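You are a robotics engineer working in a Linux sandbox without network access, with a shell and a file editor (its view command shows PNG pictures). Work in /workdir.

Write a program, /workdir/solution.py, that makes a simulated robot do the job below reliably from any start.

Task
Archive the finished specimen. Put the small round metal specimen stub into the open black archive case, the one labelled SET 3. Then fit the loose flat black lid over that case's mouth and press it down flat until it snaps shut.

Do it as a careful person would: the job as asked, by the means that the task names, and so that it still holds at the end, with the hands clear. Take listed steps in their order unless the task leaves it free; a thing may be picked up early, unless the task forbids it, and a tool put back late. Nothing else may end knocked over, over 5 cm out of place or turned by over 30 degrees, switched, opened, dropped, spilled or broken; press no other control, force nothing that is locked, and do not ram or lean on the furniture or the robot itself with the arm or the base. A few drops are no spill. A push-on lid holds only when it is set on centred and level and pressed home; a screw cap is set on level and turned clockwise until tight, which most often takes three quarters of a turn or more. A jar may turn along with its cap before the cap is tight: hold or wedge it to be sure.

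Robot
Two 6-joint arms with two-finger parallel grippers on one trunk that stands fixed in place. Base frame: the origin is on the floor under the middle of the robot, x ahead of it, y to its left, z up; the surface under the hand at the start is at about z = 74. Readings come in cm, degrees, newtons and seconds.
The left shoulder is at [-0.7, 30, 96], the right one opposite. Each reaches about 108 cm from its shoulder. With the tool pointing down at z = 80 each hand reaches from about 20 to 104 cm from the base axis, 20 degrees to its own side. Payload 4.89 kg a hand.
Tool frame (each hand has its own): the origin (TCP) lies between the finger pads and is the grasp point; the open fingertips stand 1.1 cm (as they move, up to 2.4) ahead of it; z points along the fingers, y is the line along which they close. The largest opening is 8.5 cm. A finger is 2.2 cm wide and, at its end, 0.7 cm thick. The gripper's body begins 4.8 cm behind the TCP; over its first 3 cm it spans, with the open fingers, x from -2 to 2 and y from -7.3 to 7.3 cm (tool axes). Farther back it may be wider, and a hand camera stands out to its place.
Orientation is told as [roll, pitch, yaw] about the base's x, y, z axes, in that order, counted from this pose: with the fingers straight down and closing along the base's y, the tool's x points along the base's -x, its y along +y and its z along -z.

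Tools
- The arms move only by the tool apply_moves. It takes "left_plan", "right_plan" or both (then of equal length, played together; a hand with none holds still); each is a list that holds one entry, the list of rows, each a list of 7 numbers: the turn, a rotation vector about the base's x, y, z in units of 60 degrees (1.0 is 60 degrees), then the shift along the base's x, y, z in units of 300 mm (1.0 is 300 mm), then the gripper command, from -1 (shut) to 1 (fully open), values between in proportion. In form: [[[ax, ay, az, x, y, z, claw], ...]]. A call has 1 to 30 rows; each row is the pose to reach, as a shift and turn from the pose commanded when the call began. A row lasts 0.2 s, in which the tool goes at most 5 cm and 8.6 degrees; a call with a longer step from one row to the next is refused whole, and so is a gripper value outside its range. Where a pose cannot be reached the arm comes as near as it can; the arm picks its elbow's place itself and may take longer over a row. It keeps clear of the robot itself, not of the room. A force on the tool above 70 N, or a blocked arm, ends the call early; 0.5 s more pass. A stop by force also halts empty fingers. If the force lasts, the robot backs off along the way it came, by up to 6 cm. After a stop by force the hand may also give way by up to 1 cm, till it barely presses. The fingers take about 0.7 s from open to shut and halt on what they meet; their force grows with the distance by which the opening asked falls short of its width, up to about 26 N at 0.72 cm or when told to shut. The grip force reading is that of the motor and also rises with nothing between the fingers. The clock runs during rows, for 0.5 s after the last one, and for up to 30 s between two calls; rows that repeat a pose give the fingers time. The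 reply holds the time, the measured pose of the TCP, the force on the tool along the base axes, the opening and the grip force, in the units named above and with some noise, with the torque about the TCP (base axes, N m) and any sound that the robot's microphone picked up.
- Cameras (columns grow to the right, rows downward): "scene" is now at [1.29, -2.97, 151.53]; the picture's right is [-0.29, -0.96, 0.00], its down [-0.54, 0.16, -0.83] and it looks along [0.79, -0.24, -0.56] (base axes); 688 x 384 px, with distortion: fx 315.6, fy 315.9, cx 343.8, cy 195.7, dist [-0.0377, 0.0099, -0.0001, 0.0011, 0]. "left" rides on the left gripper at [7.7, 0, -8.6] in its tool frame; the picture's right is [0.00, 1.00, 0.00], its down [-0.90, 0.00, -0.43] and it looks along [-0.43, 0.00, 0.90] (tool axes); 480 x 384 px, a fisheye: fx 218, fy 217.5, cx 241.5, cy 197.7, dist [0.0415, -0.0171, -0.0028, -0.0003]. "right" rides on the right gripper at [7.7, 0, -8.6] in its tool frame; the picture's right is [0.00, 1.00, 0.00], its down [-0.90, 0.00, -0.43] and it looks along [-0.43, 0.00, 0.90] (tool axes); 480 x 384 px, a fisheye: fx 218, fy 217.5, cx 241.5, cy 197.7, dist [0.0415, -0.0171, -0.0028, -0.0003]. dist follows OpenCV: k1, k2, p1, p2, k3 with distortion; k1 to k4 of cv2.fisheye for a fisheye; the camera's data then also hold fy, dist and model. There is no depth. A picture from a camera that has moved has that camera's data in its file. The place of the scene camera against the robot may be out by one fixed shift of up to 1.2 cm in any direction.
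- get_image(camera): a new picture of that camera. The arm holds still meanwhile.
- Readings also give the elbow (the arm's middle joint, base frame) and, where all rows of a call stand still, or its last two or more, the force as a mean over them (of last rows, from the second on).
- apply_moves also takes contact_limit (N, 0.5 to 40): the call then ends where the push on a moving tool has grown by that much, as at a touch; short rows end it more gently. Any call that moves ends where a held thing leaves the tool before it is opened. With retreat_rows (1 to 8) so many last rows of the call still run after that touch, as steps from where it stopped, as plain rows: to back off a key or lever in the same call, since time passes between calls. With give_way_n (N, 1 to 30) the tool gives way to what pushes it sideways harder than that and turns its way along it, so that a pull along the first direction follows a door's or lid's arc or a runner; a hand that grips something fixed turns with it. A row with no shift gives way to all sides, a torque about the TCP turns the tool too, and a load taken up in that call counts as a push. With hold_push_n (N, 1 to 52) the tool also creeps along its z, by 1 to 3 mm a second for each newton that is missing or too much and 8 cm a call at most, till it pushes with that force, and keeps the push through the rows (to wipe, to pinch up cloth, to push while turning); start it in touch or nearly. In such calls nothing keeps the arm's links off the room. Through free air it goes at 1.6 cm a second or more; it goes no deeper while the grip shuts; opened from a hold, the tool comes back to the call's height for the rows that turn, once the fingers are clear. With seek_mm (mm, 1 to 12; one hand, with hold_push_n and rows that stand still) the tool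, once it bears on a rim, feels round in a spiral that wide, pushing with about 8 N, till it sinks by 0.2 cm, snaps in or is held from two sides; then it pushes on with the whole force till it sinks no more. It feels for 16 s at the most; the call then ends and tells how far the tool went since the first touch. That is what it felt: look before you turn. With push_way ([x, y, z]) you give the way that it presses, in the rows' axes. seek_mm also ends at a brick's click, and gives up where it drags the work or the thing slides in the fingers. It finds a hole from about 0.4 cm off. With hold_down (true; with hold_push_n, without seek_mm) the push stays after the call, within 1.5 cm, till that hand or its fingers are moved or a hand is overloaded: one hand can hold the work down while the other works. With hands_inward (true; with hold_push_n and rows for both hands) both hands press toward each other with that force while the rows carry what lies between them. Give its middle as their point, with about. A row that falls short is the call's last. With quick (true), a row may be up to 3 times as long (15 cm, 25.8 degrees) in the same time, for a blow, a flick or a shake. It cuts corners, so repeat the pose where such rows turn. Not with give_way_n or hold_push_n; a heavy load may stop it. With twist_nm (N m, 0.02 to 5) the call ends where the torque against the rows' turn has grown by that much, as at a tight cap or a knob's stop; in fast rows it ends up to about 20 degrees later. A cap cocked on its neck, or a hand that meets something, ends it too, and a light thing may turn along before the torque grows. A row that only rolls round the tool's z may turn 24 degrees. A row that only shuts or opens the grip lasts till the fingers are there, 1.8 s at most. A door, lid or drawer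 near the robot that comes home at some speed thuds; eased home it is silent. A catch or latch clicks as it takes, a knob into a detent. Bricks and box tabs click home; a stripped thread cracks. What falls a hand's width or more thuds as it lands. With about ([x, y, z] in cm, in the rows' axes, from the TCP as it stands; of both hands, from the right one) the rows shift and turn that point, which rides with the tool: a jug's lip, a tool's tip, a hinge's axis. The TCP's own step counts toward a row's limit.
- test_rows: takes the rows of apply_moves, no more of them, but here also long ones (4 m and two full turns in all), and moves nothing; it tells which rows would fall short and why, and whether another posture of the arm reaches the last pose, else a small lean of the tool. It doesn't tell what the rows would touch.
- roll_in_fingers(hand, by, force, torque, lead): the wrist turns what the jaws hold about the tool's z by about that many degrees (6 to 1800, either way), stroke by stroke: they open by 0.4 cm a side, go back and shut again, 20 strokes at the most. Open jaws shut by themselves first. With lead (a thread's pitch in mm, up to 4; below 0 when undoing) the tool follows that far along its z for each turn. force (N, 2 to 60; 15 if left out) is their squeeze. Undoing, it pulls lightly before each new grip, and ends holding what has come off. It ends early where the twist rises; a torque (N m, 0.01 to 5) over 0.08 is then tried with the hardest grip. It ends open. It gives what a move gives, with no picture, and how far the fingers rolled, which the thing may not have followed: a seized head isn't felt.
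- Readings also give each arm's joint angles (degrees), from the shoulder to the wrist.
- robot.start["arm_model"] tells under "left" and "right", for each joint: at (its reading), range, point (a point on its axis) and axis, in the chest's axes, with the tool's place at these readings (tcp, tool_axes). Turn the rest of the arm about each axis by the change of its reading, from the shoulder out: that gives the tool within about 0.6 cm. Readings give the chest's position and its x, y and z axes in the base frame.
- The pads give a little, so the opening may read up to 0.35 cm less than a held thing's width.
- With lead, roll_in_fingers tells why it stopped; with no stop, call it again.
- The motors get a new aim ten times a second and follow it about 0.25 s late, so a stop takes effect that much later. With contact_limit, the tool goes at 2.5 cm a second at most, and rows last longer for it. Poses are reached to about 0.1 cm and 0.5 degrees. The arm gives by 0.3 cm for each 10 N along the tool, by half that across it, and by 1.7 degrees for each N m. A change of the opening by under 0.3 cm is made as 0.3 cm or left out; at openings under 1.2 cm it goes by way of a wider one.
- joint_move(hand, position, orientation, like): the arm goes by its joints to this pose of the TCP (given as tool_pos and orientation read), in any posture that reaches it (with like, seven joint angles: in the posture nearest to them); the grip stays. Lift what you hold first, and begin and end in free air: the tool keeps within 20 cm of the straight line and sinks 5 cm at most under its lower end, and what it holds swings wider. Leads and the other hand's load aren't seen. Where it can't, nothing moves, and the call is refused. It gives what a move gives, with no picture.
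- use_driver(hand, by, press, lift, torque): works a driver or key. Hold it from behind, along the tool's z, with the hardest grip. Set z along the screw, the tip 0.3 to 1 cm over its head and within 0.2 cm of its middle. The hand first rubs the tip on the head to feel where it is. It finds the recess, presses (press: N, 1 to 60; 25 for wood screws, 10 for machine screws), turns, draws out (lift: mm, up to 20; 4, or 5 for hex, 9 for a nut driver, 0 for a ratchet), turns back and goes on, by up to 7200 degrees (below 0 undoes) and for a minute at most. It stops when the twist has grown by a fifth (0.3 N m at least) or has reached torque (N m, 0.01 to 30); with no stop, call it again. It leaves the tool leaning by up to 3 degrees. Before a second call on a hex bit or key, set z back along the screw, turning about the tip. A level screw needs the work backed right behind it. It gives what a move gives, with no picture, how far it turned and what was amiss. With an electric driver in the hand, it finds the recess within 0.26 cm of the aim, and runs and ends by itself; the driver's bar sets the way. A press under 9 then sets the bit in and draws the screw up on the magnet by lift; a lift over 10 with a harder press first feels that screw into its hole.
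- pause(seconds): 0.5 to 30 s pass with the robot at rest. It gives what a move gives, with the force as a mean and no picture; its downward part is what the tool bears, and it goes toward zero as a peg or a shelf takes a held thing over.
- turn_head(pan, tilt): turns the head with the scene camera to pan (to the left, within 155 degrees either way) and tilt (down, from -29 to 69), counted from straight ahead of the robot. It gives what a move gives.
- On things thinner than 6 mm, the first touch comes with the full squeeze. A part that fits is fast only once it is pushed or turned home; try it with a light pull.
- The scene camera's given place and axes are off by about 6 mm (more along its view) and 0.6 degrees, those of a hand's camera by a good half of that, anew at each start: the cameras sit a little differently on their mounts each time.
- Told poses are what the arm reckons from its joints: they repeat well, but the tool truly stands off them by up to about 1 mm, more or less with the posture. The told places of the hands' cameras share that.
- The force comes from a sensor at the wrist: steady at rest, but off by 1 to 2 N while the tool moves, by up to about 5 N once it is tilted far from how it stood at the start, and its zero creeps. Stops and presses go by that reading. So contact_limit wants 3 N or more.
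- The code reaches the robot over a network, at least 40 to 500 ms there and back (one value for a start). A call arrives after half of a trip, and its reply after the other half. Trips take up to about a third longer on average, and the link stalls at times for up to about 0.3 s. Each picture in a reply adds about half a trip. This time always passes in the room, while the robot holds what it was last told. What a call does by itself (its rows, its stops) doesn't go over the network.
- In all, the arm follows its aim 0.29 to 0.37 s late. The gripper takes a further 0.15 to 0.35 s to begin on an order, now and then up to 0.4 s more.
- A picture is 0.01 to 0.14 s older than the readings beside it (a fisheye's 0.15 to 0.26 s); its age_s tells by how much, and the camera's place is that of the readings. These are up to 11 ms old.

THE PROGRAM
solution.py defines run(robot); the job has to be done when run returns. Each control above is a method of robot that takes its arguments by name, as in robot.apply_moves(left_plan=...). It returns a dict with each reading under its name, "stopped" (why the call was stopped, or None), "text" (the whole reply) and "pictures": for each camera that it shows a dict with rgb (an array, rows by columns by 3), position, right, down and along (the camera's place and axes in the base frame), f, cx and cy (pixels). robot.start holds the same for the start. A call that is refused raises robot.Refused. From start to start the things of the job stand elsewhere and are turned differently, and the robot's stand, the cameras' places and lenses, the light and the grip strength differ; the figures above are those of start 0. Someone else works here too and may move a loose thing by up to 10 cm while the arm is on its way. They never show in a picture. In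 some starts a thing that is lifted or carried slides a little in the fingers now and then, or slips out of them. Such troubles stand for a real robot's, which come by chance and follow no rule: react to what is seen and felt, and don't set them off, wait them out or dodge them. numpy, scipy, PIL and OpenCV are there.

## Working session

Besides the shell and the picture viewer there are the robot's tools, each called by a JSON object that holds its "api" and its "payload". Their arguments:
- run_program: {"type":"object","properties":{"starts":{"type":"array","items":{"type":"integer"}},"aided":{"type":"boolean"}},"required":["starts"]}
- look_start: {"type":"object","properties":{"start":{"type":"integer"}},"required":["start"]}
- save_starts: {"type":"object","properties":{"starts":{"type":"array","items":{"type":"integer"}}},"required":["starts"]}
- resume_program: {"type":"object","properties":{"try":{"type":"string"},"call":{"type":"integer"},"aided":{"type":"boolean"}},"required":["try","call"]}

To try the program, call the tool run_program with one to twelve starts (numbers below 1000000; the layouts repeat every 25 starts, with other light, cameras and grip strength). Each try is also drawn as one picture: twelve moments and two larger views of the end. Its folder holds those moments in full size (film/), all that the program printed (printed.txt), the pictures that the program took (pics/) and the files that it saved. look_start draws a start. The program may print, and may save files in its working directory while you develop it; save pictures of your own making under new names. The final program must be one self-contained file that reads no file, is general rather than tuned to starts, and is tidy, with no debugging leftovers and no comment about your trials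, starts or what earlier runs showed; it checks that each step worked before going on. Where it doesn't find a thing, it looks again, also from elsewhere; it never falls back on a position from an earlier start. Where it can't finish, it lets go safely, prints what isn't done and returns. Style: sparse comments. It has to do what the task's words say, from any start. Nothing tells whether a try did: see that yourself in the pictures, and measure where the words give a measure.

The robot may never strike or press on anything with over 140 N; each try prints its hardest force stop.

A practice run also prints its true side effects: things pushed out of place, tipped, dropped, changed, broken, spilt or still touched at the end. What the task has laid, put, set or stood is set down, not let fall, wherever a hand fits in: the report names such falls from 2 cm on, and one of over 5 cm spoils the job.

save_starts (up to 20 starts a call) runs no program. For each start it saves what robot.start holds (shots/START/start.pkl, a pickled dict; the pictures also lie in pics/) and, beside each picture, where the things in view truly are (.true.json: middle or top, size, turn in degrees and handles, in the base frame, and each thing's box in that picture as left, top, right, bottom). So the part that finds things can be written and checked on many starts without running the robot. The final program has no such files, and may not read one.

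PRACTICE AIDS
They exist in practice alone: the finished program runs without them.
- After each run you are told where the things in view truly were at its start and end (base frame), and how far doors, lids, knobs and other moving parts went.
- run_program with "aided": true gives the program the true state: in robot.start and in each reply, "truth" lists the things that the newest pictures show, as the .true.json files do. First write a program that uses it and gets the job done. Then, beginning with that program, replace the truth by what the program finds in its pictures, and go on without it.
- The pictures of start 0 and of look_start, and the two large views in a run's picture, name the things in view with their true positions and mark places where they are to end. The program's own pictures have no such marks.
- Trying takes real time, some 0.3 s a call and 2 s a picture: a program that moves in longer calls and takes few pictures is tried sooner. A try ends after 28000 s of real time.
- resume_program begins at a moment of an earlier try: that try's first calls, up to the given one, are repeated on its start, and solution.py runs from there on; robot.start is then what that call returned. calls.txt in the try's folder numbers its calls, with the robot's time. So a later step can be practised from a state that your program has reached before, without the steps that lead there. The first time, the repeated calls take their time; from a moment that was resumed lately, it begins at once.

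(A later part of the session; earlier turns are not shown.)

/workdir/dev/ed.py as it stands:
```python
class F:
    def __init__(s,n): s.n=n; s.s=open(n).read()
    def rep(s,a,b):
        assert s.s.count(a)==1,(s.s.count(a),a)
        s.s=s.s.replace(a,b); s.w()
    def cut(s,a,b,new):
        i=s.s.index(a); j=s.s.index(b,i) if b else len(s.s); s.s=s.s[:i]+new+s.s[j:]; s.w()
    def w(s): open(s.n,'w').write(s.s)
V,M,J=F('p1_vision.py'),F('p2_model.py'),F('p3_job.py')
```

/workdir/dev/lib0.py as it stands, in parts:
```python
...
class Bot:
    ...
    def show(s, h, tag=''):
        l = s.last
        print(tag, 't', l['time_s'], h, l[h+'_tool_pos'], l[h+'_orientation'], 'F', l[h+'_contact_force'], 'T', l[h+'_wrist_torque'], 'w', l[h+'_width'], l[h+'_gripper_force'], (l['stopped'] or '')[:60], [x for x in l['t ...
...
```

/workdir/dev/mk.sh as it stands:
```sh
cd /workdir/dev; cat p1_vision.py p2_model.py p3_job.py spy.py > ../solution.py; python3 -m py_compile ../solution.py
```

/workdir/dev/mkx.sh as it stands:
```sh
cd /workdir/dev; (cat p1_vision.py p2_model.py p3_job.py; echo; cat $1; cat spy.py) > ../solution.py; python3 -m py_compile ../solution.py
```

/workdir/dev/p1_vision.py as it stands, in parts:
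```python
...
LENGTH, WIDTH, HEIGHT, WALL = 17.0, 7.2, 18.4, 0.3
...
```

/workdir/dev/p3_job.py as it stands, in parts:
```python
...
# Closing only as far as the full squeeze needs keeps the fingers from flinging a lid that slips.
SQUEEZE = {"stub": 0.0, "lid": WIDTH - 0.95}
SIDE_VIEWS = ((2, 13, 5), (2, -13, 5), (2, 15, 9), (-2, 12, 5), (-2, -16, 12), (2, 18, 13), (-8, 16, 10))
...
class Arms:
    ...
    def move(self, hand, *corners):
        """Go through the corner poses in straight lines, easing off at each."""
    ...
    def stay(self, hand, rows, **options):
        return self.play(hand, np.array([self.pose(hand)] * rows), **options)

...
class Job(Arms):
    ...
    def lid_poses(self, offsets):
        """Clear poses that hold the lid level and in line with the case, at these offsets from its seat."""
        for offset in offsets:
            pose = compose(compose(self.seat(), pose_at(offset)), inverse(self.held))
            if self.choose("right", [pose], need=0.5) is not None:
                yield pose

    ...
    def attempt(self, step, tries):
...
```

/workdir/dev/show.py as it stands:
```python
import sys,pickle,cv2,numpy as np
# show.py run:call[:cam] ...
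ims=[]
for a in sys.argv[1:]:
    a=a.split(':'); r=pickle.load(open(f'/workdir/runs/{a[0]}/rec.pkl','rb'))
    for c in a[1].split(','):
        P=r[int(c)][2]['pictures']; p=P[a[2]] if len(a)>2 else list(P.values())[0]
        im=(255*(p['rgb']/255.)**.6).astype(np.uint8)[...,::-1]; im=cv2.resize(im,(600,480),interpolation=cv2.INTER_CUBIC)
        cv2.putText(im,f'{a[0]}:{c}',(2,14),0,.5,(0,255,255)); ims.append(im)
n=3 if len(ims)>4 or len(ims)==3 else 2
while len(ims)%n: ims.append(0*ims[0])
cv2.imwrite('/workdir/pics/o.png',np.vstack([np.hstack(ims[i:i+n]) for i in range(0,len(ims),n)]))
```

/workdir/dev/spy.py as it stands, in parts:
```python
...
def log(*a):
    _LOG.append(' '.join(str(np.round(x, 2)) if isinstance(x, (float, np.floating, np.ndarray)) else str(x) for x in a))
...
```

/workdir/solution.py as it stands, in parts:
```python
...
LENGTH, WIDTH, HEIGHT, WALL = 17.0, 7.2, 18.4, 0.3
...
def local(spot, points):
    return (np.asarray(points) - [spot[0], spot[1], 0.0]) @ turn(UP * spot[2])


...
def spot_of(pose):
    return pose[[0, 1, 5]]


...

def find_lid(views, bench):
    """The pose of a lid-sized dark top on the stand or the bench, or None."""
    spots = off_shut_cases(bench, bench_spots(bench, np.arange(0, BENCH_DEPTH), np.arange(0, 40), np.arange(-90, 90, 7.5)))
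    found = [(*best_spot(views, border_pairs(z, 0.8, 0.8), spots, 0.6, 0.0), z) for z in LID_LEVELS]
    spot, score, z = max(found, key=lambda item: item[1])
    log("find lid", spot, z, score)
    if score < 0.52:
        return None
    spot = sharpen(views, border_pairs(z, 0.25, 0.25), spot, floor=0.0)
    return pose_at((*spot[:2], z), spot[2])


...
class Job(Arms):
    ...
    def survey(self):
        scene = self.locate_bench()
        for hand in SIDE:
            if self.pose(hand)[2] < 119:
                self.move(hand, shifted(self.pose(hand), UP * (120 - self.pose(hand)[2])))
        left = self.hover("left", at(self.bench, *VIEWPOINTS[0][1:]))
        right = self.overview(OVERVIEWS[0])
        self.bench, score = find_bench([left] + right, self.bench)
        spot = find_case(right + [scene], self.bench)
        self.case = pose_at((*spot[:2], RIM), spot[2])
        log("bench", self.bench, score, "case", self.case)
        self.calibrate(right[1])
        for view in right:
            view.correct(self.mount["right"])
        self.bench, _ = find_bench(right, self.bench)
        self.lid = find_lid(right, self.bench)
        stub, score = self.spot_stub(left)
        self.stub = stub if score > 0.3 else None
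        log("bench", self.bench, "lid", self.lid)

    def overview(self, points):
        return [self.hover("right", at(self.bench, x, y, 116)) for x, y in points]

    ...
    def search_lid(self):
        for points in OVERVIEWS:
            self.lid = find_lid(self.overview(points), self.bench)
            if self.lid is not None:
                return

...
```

```bash
cd /workdir/runs; grep -l "LOST lid\|lid slipped" */log.txt */printed.txt 2>/dev/null | tr '\n' ' '; echo; python3 - <<'E'
import glob,re
# grip readings on the lid and on the stub per start; lid slides (first seat dz)
for d in sorted(glob.glob('/workdir/runs/0[34][089]_start1[0-9][0-9]')):
    L=open(d+'/log.txt').read()
    lid=[float(g) for w,g in re.findall(r' w(7\.[01]\d*) g([\d.]+)',L) if float(g)>5]
    st=[float(g) for w,g in re.findall(r' w(2\.[45]\d*) g([\d.]+)',L) if float(g)>5]
    seat=re.findall(r'seat \[\s*\S+\s+\S+\s+(\S+)',L)
    print(d[-3:], round(sum(lid)/len(lid)), round(sum(st)/len(st)), seat[:2], L.count('LOST'), end=' | ')
E
```

```text
019_start4/log.txt 022_start10/log.txt 022_start2/log.txt 024_start5/log.txt 043_start110/log.txt 019_start4/printed.txt 022_start10/printed.txt 022_start2/printed.txt 024_start5/printed.txt 043_start110/printed.txt 
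100 23 22 ['0.74', '0.15'] 1 | 101 38 39 ['0.04', '0.17'] 0 | 102 38 38 ['0.02', '0.13'] 0 | 103 27 27 ['-0.', '0.12'] 0 | 104 26 26 ['0.69', '0.16'] 1 | 105 44 44 ['0.01', '0.13'] 0 | Traceback (most recent call last):
  File "<stdin>", line 4, in <module>
FileNotFoundError: [Errno 2] No such file or directory: '/workdir/runs/039_start105/log.txt'
```

```bash
cd /workdir/runs; python3 - <<'E'
import glob,re,os
for d in sorted(glob.glob('/workdir/runs/04[089]_start1[0-9][0-9]')):
    L=open(d+'/log.txt').read()
    lid=[float(g) for w,g in re.findall(r' w(7\.[01]\d*) g([\d.]+)',L) if float(g)>5] or [0]
    st=[float(g) for w,g in re.findall(r' w(2\.[45]\d*) g([\d.]+)',L) if float(g)>5]
    seat=re.findall(r'seat \[\s*\S+\s+\S+\s+(\S+)',L)
    print(d[-3:], round(sum(lid)/len(lid)), round(sum(st)/len(st)), *seat[:2], L.count('LOST'), end=' | ')
E
echo; for r in 019_start4 022_start10 022_start2 024_start5; do echo $r; grep -B4 -m1 "LOST lid\|lid slipped" $r/log.txt | grep "#" | cut -c1-140; done
```

```text
106 34 35 0.03 0.15 0 | 107 31 31 0.01 0.16 2 | 108 37 39 0.04 0.16 0 | 109 35 35 0.01 0.14 0 | 110 43 43 1.08 0 | 111 36 36 -0.01 0.17 0 | 112 42 43 0.01 0.16 0 | 113 40 40 0.04 0.15 0 | 114 38 38 -0.02 0.12 0 | 115 0 43 3 | 116 30 37 0.01 0.23 0 | 117 21 26 -0. 0.2 0 | 118 41 42 0.01 0.22 0 | 119 34 38 0.02 0.18 1 | 120 39 40 0.01 0.28 0 | 121 41 41 0.86 0.21 1 | 122 25 31 0.03 0.17 0 | 123 39 40 0.04 0.14 0 | 124 36 39 0.95 0.18 2 | 125 38 39 0.01 0.25 0 | 130 27 33 0.01 0.23 0 | 131 28 30 1.06 0.15 1 | 126 29 37 0.01 0.19 0 | 127 29 39 0.84 0.43 0 | 128 28 36 -0.02 0.16 0 | 129 24 31 0.48 0.25 1 | 132 27 28 0.01 0.21 0 | 133 30 30 0.03 0.23 0 | 134 23 28 -0.02 0.15 0 | 135 45 45 1.16 0.14 0 | 136 21 26 0.02 0.18 0 | 137 30 37 0. 0.13 0 | 138 25 31 0.33 0.17 0 | 139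 26 32 0.01 0.16 0 | 
019_start4
   #57 image right
   #58 t131.9  r [53.34, -5.03, 93.17] [0.1, -0.4, 16.6] w4.72 g2.1 F[0.4, 0.3, -0.2]  stopped in row 7 (right hand): the held thing left th
   #59 t133.6 pause r [53.33, -5.03, 93.19] [0.1, -0.4, 16.7] w0.0 g36.3 F[0.0, 0.2, 0.5] ['seconds']  
022_start10
   #71 image right
   #72 t142.7  r [77.08, -29.93, 98.3] [-0.2, -4.3, -1.9] w0.0 g13.4 F[0.0, -0.1, 0.3]  stopped in row 6 (right hand): the held thing left t
   #73 t144.2 pause r [77.08, -29.92, 98.3] [-0.3, -4.2, -1.9] w0.0 g35.0 F[0.0, 0.1, -0.3] ['seconds']  
022_start2
   #58 t125.2  r [64.04, -10.04, 79.26] [-0.1, 0.1, -0.1] w7.2 g40.3 F[0.3, -0.8, 0.2]   
   #59 t126.5  r [63.94, -10.0, 82.21] [-0.1, 0.1, -0.6] w7.2 g40.7 F[0.3, -0.1, -1.4]   
   #60 t128.1  r [63.59, -10.05, 89.46] [0.0, -0.1, -4.5] w4.35 g2.2 F[0.5, -0.5, -0.7]  stopped in row 5 (right hand): the held thing left 
   #61 t129.7 pause r [63.58, -10.05, 89.47] [0.0, -0.2, -4.4] w0.0 g31.4 F[0.5, -0.4, -0.3] ['seconds']  
024_start5
   #115 image right
   #116 t217.3  r [81.22, -17.1, 102.54] [0.3, -31.9, -6.2] w5.48 g2.0 F[0.8, 0.5, -0.7]  stopped in row 4 (right hand): the held thing left
   #117 t219.0 pause r [81.2, -17.09, 102.55] [0.3, -31.9, -6.2] w0.0 g28.8 F[0.9, 0.6, -1.0] ['seconds']  
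```

```bash
cd /workdir/dev; python3 - <<'E'
from ed import *
J.rep('"lid": WIDTH - 0.95}','"lid": WIDTH - 1.2}')
E
cat > x10.py <<'E'

def run(robot):
    job = Job(robot)
    job.attempt(job.survey, 3)
    job.stored = True
    real = job.watch_case
    def watch():
        job.watch_case = real
        pose = next(job.lid_poses(SIDE_VIEWS))
        start = job.pose("right")
        frac = (int(abs(robot.start["left_tool_pos"][0]) * 100) % 5) / 4
        log("DROP", frac)
        job.move("right", start + frac * (pose - start))
        job.opening["right"] = 8.2
        job.stay("right", 3)
    job.watch_case = watch
    job.attempt(job.shut_case, 8)
    job.attempt(job.withdraw, 3)
    print("snapped", job.snapped)
E
sh mkx.sh x10.py
```

```text
(no output)
```

{"api": "run_program", "payload": {"starts": [2,3,4,9,12], "aided": true}}

```text
start 2: the program ran to its end; ended at 153 s after 97 calls; force stops 0; side effects: none; picture: runs/050_start2/film.png
truly, at the start (base frame, cm): specimen stub middle [95.6, 33.3, 74.9], turned 17.0 degrees; slide archive case middle [77.8, -25.1, 83.2], turned 81.0 degrees; sputter coater lid middle [72.8, -59.5, 115.4], turned to -0.0 degrees (shut 0.0, open 88.0); sputter coater power switch middle [54.3, -50.0, 88.5], turned to -0.0 degrees (shut 0.0, open 36.0); slide archive case lid middle [85.0, -14.2, 92.7], turned -90.0 degrees
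truly, at the end (base frame, cm): specimen stub middle [95.6, 33.3, 74.9], turned 17.0 degrees; slide archive case middle [77.8, -25.1, 83.2], turned 81.0 degrees; slide archive case lid middle [81.7, -12.8, 93.3], turned -99.0 degrees; slide archive case lid middle [85.0, -14.2, 92.7], turned -90.0 degrees; sputter coater lid middle [72.8, -59.5, 115.4], turned to -0.0 degrees (shut 0.0, open 88.0); slide archive case lid middle [85.0, -6.0, 92.7], turned -90.0 degrees; sputter coater power switch middle [54.3, -50.0, 88.5], turned to -0.0 degrees (shut 0.0, open 36.0); slide archive case middle [85.0, -14.2, 83.2], turned -90.0 degrees; printed sheet middle [69.0, 32.0, 74.0], its own corners [[59.7, 17.0, 74.1], [81.2, 19.2, 74.0], [78.3, 47.0, 74.0], [56.8, 44.7, 74.0]], 100% lying open; ring binder middle [79.0, 4.5, 88.5], turned -90.0 degrees; filament box middle [64.0, -10.0, 75.7], turned 0.0 degrees; slide archive case middle [85.0, -6.0, 83.2], turned -90.0 degrees
truly, parts that move: sputter coater lid turns from 0 (shut) to 88 (open) degrees: -0 at the start, -0 to -0 on the way, -0 at the end; sputter coater power switch turns from 0 (shut) to 36 (open) degrees: -0 at the start, -0 to -0 on the way, -0 at the end; sputter coater timer knob turns from 0 (shut) to 180 (open) degrees: 0 at the start, 0 to 0 on the way, 0 at the end; sputter coater pump button slides from 0 (shut) to 3 (open) mm: -0 at the start, -0 to -0 on the way, -0 at the end; plastic tower top drawer slides from 0 (shut) to 260 (open) mm: 0 at the start, 0 to 0 on the way, 0 at the end
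Trouble: the lid slipped out of the right hand.
Trouble: the lid was not found.
Trouble: the lid was not found.
Trouble: the lid was not found.
Trouble: the hand has no room to take the lid.
Trouble: the hand has no room to take the lid.
Trouble: the hand has no room to take the lid.
Trouble: the lid is not where it was seen.
snapped False

start 3: the program ran to its end; ended at 152 s after 102 calls; force stops 0; side effects: archive case/cap on the floor; picture: runs/050_start3/film.png
truly, at the start (base frame, cm): specimen stub middle [84.8, 41.4, 74.9], turned -97.0 degrees; slide archive case middle [59.1, -26.9, 83.2], turned 123.0 degrees; sputter coater lid middle [67.8, -59.5, 115.4], turned to -0.0 degrees (shut 0.0, open 88.0); sputter coater power switch middle [49.3, -50.0, 88.5], turned to -0.0 degrees (shut 0.0, open 36.0); slide archive case lid middle [80.0, -14.2, 92.7], turned -90.0 degrees; slide archive case lid middle [80.0, -6.0, 92.7], turned -90.0 degrees; sputter coater timer knob middle [49.7, -62.0, 88.0], turned to 0.0 degrees (shut 0.0, open 180.0); slide archive case middle [80.0, -14.2, 83.2], turned -90.0 degrees; slide archive case lid middle [59.0, -10.0, 77.8], turned -90.0 degrees; sputter coater pump button middle [41.7, -53.0, 80.7], slid to -0.0 (shut 0.0, open 0.3); ring binder middle [74.0, 4.5, 88.5], turned -90.0 degrees
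truly, at the end (base frame, cm): specimen stub middle [84.8, 41.4, 74.9], turned -97.0 degrees; slide archive case middle [59.1, -26.9, 83.2], turned 123.0 degrees; slide archive case lid middle [80.0, -14.2, 92.7], turned -90.0 degrees; sputter coater lid middle [67.8, -59.5, 115.4], turned to -0.0 degrees (shut 0.0, open 88.0); slide archive case lid middle [80.0, -6.0, 92.7], turned -90.0 degrees; sputter coater power switch middle [49.3, -50.0, 88.5], turned to -0.0 degrees (shut 0.0, open 36.0); slide archive case middle [80.0, -14.2, 83.2], turned -90.0 degrees; printed sheet middle [64.0, 32.0, 74.0], its own corners [[54.7, 17.0, 74.1], [76.2, 19.2, 74.0], [73.3, 47.0, 74.0], [51.8, 44.7, 74.0]], 100% lying open; ring binder middle [74.0, 4.5, 88.5], turned -90.0 degrees; filament box middle [59.1, -10.0, 75.7], turned 0.0 degrees; slide archive case middle [80.0, -6.0, 83.2], turned -90.0 degrees
truly, parts that move: sputter coater lid turns from 0 (shut) to 88 (open) degrees: -0 at the start, -0 to -0 on the way, -0 at the end; sputter coater power switch turns from 0 (shut) to 36 (open) degrees: -0 at the start, -0 to -0 on the way, -0 at the end; sputter coater timer knob turns from 0 (shut) to 180 (open) degrees: 0 at the start, 0 to 0 on the way, 0 at the end; sputter coater pump button slides from 0 (shut) to 3 (open) mm: -0 at the start, -0 to -0 on the way, -0 at the end; sputter coater coat button slides from 0 (shut) to 3 (open) mm: -0 at the start, -0 to -0 on the way, -0 at the end; plastic tower top drawer slides from 0 (shut) to 260 (open) mm: 0 at the start, 0 to 0 on the way, 0 at the end
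Trouble: the lid slipped out of the right hand.
Trouble: the hand has no room to take the lid.
Trouble: the lid is not where it was seen.
Trouble: the lid is not where it was seen.
Trouble: the lid is not where it was seen.
Trouble: the hand has no room to take the lid.
Trouble: the hand has no room to take the lid.
Trouble: the hand has no room to take the lid.
snapped False

start 4: the program ran to its end; ended at 202 s after 110 calls; force stops 0; side effects: none; picture: runs/050_start4/film.png
truly, at the start (base frame, cm): specimen stub middle [78.7, 32.9, 74.9], turned 174.0 degrees; slide archive case middle [66.5, -21.8, 83.2], turned 114.0 degrees; sputter coater lid middle [62.8, -54.5, 115.4], turned to -0.0 degrees (shut 0.0, open 88.0); ring binder middle [69.0, 9.5, 88.5], turned -90.0 degrees; sputter coater power switch middle [44.3, -45.0, 88.5], turned to -0.0 degrees (shut 0.0, open 36.0); slide archive case lid middle [75.0, -1.0, 92.7], turned -90.0 degrees; slide archive case lid middle [75.0, -9.2, 92.7], turned -90.0 degrees; sputter coater timer knob middle [44.7, -57.0, 88.0], turned to 0.0 degrees (shut 0.0, open 180.0)
truly, at the end (base frame, cm): specimen stub middle [78.7, 32.9, 74.9], turned 174.0 degrees; slide archive case middle [66.5, -21.8, 83.2], turned 114.0 degrees; slide archive case lid middle [75.0, -9.2, 92.7], turned -90.0 degrees; sputter coater lid middle [62.8, -54.5, 115.4], turned to -0.0 degrees (shut 0.0, open 88.0); slide archive case lid middle [75.0, -1.0, 92.7], turned -90.0 degrees; sputter coater power switch middle [44.3, -45.0, 88.5], turned to -0.0 degrees (shut 0.0, open 36.0); slide archive case middle [75.0, -9.2, 83.2], turned -90.0 degrees; printed sheet middle [59.0, 37.0, 74.0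], its own corners [[49.7, 22.0, 74.1], [71.2, 24.3, 74.0], [68.3, 52.0, 74.0], [46.8, 49.7, 74.0]], 100% lying open; ring binder middle [69.0, 9.5, 88.5], turned -90.0 degrees; filament box middle [54.2, -4.7, 75.7], turned 1.0 degrees; slide archive case middle [75.0, -1.0, 83.2], turned -90.0 degrees
truly, parts that move: sputter coater lid turns from 0 (shut) to 88 (open) degrees: -0 at the start, -0 to -0 on the way, -0 at the end; sputter coater power switch turns from 0 (shut) to 36 (open) degrees: -0 at the start, -0 to -0 on the way, -0 at the end; sputter coater timer knob turns from 0 (shut) to 180 (open) degrees: 0 at the start, 0 to 0 on the way, 0 at the end; plastic tower top drawer slides from 0 (shut) to 260 (open) mm: 0 at the start, 0 to 0 on the way, 0 at the end
Trouble: the lid slipped out of the right hand.
Trouble: the lid is not where it was seen.
Trouble: the lid is not where it was seen.
Trouble: the lid is not where it was seen.
Trouble: the lid is not where it was seen.
Trouble: the lid is not where it was seen.
Trouble: the lid is not where it was seen.
Trouble: the lid is not where it was seen.
snapped False

start 9: the program ran to its end; ended at 142 s after 80 calls; force stops 0; side effects: none; picture: runs/050_start9/film.png
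truly, at the start (base frame, cm): specimen stub middle [85.7, 44.1, 74.9], turned 148.0 degrees; slide archive case middle [72.5, -27.7, 83.2], turned -112.0 degrees; sputter coater lid middle [72.8, -59.5, 115.4], turned to -0.0 degrees (shut 0.0, open 88.0); sputter coater power switch middle [54.3, -50.0, 88.5], turned to -0.0 degrees (shut 0.0, open 36.0); sputter coater timer knob middle [54.7, -62.0, 88.0], turned to 0.0 degrees (shut 0.0, open 180.0); sputter coater pump button middle [46.8, -53.0, 80.7], slid to -0.0 (shut 0.0, open 0.3)
truly, at the end (base frame, cm): specimen stub middle [85.7, 44.1, 74.9], turned 148.0 degrees; slide archive case middle [72.4, -27.8, 83.2], turned -111.0 degrees; slide archive case lid middle [85.0, -14.2, 92.7], turned -90.0 degrees; sputter coater lid middle [72.8, -59.5, 115.4], turned to -0.0 degrees (shut 0.0, open 88.0); slide archive case lid middle [69.5, -19.7, 82.2], turned -21.0 degrees; slide archive case lid middle [85.0, -6.0, 92.7], turned -90.0 degrees; sputter coater power switch middle [54.3, -50.0, 88.5], turned to -0.0 degrees (shut 0.0, open 36.0); slide archive case middle [85.0, -14.2, 83.2], turned -90.0 degrees; printed sheet middle [69.0, 32.0, 74.0], its own corners [[59.7, 17.0, 74.1], [81.2, 19.3, 74.0], [78.3, 47.0, 74.0], [56.8, 44.7, 74.0]], 100% lying open; ring binder middle [79.0, 4.5, 88.5], turned -90.0 degrees; filament box middle [64.0, -10.0, 75.7], turned 0.0 degrees; slide archive case middle [85.0, -6.0, 83.2], turned -90.0 degrees
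truly, parts that move: sputter coater lid turns from 0 (shut) to 88 (open) degrees: -0 at the start, -0 to -0 on the way, -0 at the end; sputter coater power switch turns from 0 (shut) to 36 (open) degrees: -0 at the start, -0 to -0 on the way, -0 at the end; sputter coater timer knob turns from 0 (shut) to 180 (open) degrees: 0 at the start, 0 to 0 on the way, 0 at the end; sputter coater pump button slides from 0 (shut) to 3 (open) mm: -0 at the start, -0 to -0 on the way, -0 at the end; sputter coater coat button slides from 0 (shut) to 3 (open) mm: -0 at the start, -0 to -0 on the way, -0 at the end; plastic tower top drawer slides from 0 (shut) to 260 (open) mm: 0 at the start, 0 to 0 on the way, 0 at the end
Trouble: the lid slipped out of the right hand.
Trouble: the hand has no room to take the lid.
Trouble: the hand has no room to take the lid.
Trouble: the lid is not where it was seen.
Trouble: the hand has no room to take the lid.
Trouble: the lid is not where it was seen.
Trouble: the hand has no room to take the lid.
Trouble: the hand has no room to take the lid.
snapped False

start 12: the program ran to its end; ended at 149 s after 84 calls; force stops 0; side effects: none; picture: runs/050_start12/film.png
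truly, at the start (base frame, cm): specimen stub middle [80.2, 21.1, 74.9], turned 165.0 degrees; slide archive case middle [63.2, -31.7, 83.2], turned -95.0 degrees; sputter coater lid middle [67.8, -64.5, 115.4], turned to -0.0 degrees (shut 0.0, open 88.0); sputter coater power switch middle [49.3, -55.0, 88.5], turned to -0.0 degrees (shut 0.0, open 36.0); ring binder middle [74.0, -0.5, 88.5], turned -90.0 degrees; slide archive case lid middle [80.0, -19.2, 92.7], turned -90.0 degrees; sputter coater timer knob middle [49.7, -67.0, 88.0], turned to 0.0 degrees (shut 0.0, open 180.0); slide archive case lid middle [80.0, -11.0, 92.7], turned -90.0 degrees; sputter coater pump button middle [41.8, -58.0, 80.7], slid to -0.0 (shut 0.0, open 0.3); slide archive case lid middle [59.0, -15.0, 77.8], turned -90.0 degrees; filament box middle [59.0, -15.0, 75.7], turned 0.0 degrees; slide archive case middle [80.0, -19.2, 83.2], turned -90.0 degrees
truly, at the end (base frame, cm): specimen stub middle [80.2, 21.1, 74.9], turned 165.0 degrees; slide archive case middle [63.1, -31.7, 83.2], turned -95.0 degrees; slide archive case lid middle [63.1, -31.7, 92.7], turned -95.0 degrees; slide archive case lid middle [80.0, -19.2, 92.7], turned -90.0 degrees; sputter coater lid middle [67.8, -64.5, 115.4], turned to -0.0 degrees (shut 0.0, open 88.0); slide archive case lid middle [80.0, -11.0, 92.7], turned -90.0 degrees; sputter coater power switch middle [49.3, -55.0, 88.5], turned to -0.0 degrees (shut 0.0, open 36.0); slide archive case middle [80.0, -19.2, 83.2], turned -90.0 degrees; printed sheet middle [64.0, 27.0, 74.0], its own corners [[54.7, 12.0, 74.1], [76.2, 14.3, 74.0], [73.3, 42.0, 74.0], [51.8, 39.7, 74.0]], 100% lying open; ring binder middle [74.0, -0.5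, 88.5], turned -90.0 degrees; filament box middle [59.0, -14.9, 75.7], turned 0.0 degrees; slide archive case middle [80.0, -11.0, 83.2], turned -90.0 degrees
truly, parts that move: sputter coater lid turns from 0 (shut) to 88 (open) degrees: -0 at the start, -0 to -0 on the way, -0 at the end; sputter coater power switch turns from 0 (shut) to 36 (open) degrees: -0 at the start, -0 to -0 on the way, -0 at the end; sputter coater timer knob turns from 0 (shut) to 180 (open) degrees: 0 at the start, 0 to 0 on the way, 0 at the end; sputter coater pump button slides from 0 (shut) to 3 (open) mm: -0 at the start, -0 to -0 on the way, -0 at the end; sputter coater coat button slides from 0 (shut) to 3 (open) mm: -0 at the start, -0 to -0 on the way, -0 at the end; plastic tower top drawer slides from 0 (shut) to 260 (open) mm: 0 at the start, 0 to 0 on the way, 0 at the end
Trouble: the lid slipped out of the right hand.
snapped True
```

```bash
cd /workdir/runs; for s in 2 3 4 9 12; do echo "== $s"; grep "DROP\|LOST\|find lid\|^lid \|weight" 050_start$s/log.txt | sed 's/  */ /g' | cut -c1-90 | tail -n +3 | head -8; done; cd /workdir/dev; python3 - <<'E'
import re
out=[]
for s in (2,4,9):
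    L=open(f'/workdir/runs/050_start{s}/log.txt').read(); L=L[L.index('LOST'):]
    n=re.findall(r'#(\d+) image right',L); out.append(f'050_start{s}:{n[1]},{n[3]}')
import os; os.system('python3 show.py '+' '.join(out))
E
```

```text
== 2
DROP 1.0
LOST lid [27.59 19.29 97.92]
lid None None 1.0
find lid [ 79.12 -25.05 -7.5 ] 78.1 0.51
find lid [ 77.12 -26.05 -22.5 ] 74.6 0.49
find lid [ 75.12 -32.05 0. ] 74.6 0.47
lid None None 1.0
find lid [ 79.12 -25.05 -7.5 ] 78.1 0.49
== 3
DROP 1.0
LOST lid [ 4.7 17.27 97.96]
lid None None 1.0
find lid [ 59.05 -26.11 37.42] 78.1 0.53
lid [ 55.34 -26.86 78.1 0. 0. 32.85] [ -3.09 2.03 -14.9 0. 0. -0.1 ] 1.0
lid None None 1.0
lid None None 1.0
find lid [ 66.05 -26.12 -52.58] 78.1 0.52
== 4
DROP 0.25
LOST lid [12.12 21.09 98.04]
lid None None 1.0
find lid [58.17 1.95 0.21] 74.6 0.61
lid None None 0.0
lid None None 1.0
find lid [58.17 1.95 0.21] 74.6 0.62
lid None None 0.0
== 9
DROP 0.75
LOST lid [21.35 17.3 97.95]
lid None None 1.0
find lid [ 71.07 -27.21 -22.63] 78.1 0.53
lid [ 71.94 -25.31 78.1 -0. -0. -20.91] [ -1.26 2.3 -14.9 -0. -0. 0.13] 1.0
lid [ 71.56 -26.78 78.1 0. 0. -20.65] [ -1.09 0.76 -14.9 0. 0. 0.31] 1.0
lid None None 1.0
lid None None 1.0
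== 12
DROP 0.0
LOST lid [ 9.99 22.12 97.98]
lid None None 1.0
find lid [ 59. -14.06 0.47] 78.1 0.63
lid [ 58.34 -13.95 78.1 -0. -0. 1.1 ] [ -6.27 17.23 -14.9 -0. -0. 5.94] 0.0
lid [ 63.42 -29.26 93. 0. 0. -5.27] [ 0.08 2.41 -0. 0. 0. -0.43] 0.25
lid [ 63.13 -31.66 93. 0. -0. -4.46] [-0.01 -0.01 0. 0. -0. 0.38] 0.0
```

View /workdir/pics/o.png

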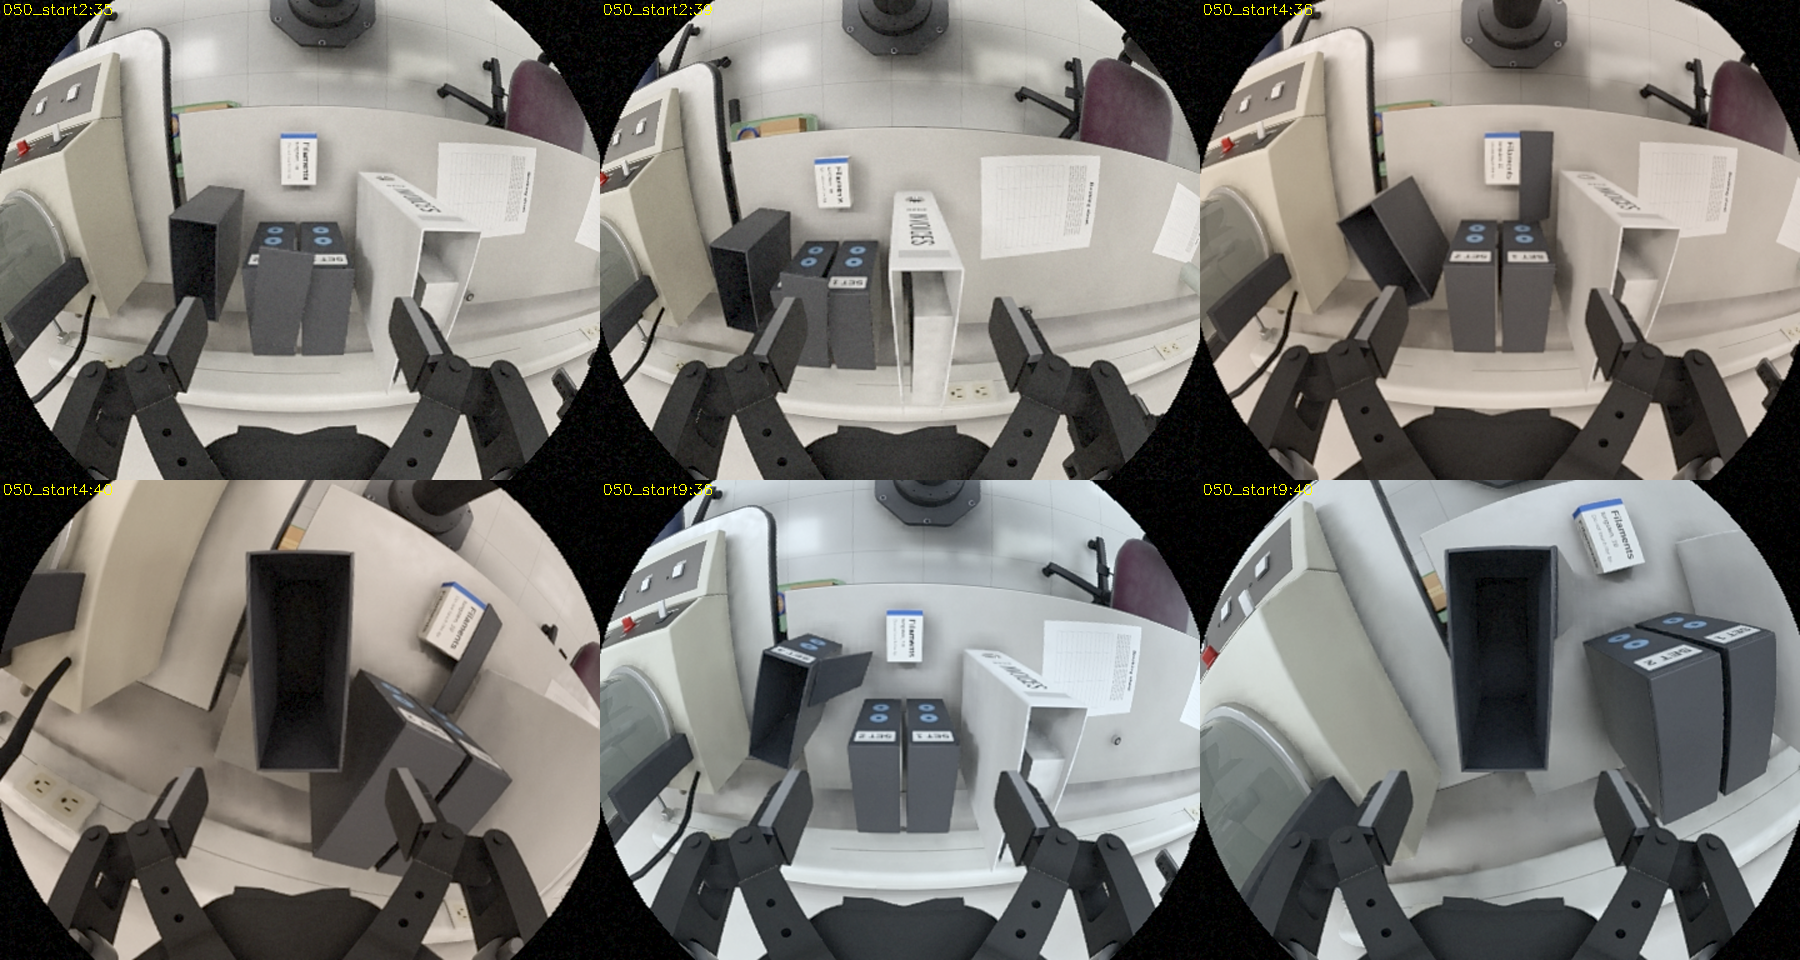

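```bash
cd /workdir/dev; python3 - <<'E'
from ed import *
V.rep("def find_lid(views, bench):","def find_lid(views, bench, case):")
V.rep('''np.arange(0, 40), np.arange(-90, 90, 7.5)))
''','''np.arange(0, 40), np.arange(-90, 90, 7.5)))
    spots = spots[(np.abs(local(spot_of(case), spots)[:, :2]) > [LENGTH / 2 + 3, WIDTH / 2 + 3]).any(1)]
''')
J.rep("find_lid(right, self.bench)","find_lid(right, self.bench, self.case)")
J.rep("find_lid(self.overview(points), self.bench)","find_lid(self.overview(points), self.bench, self.case)")
E
sh mk.sh; grep -c "find_lid(" ../solution.py
```

```text
3
```

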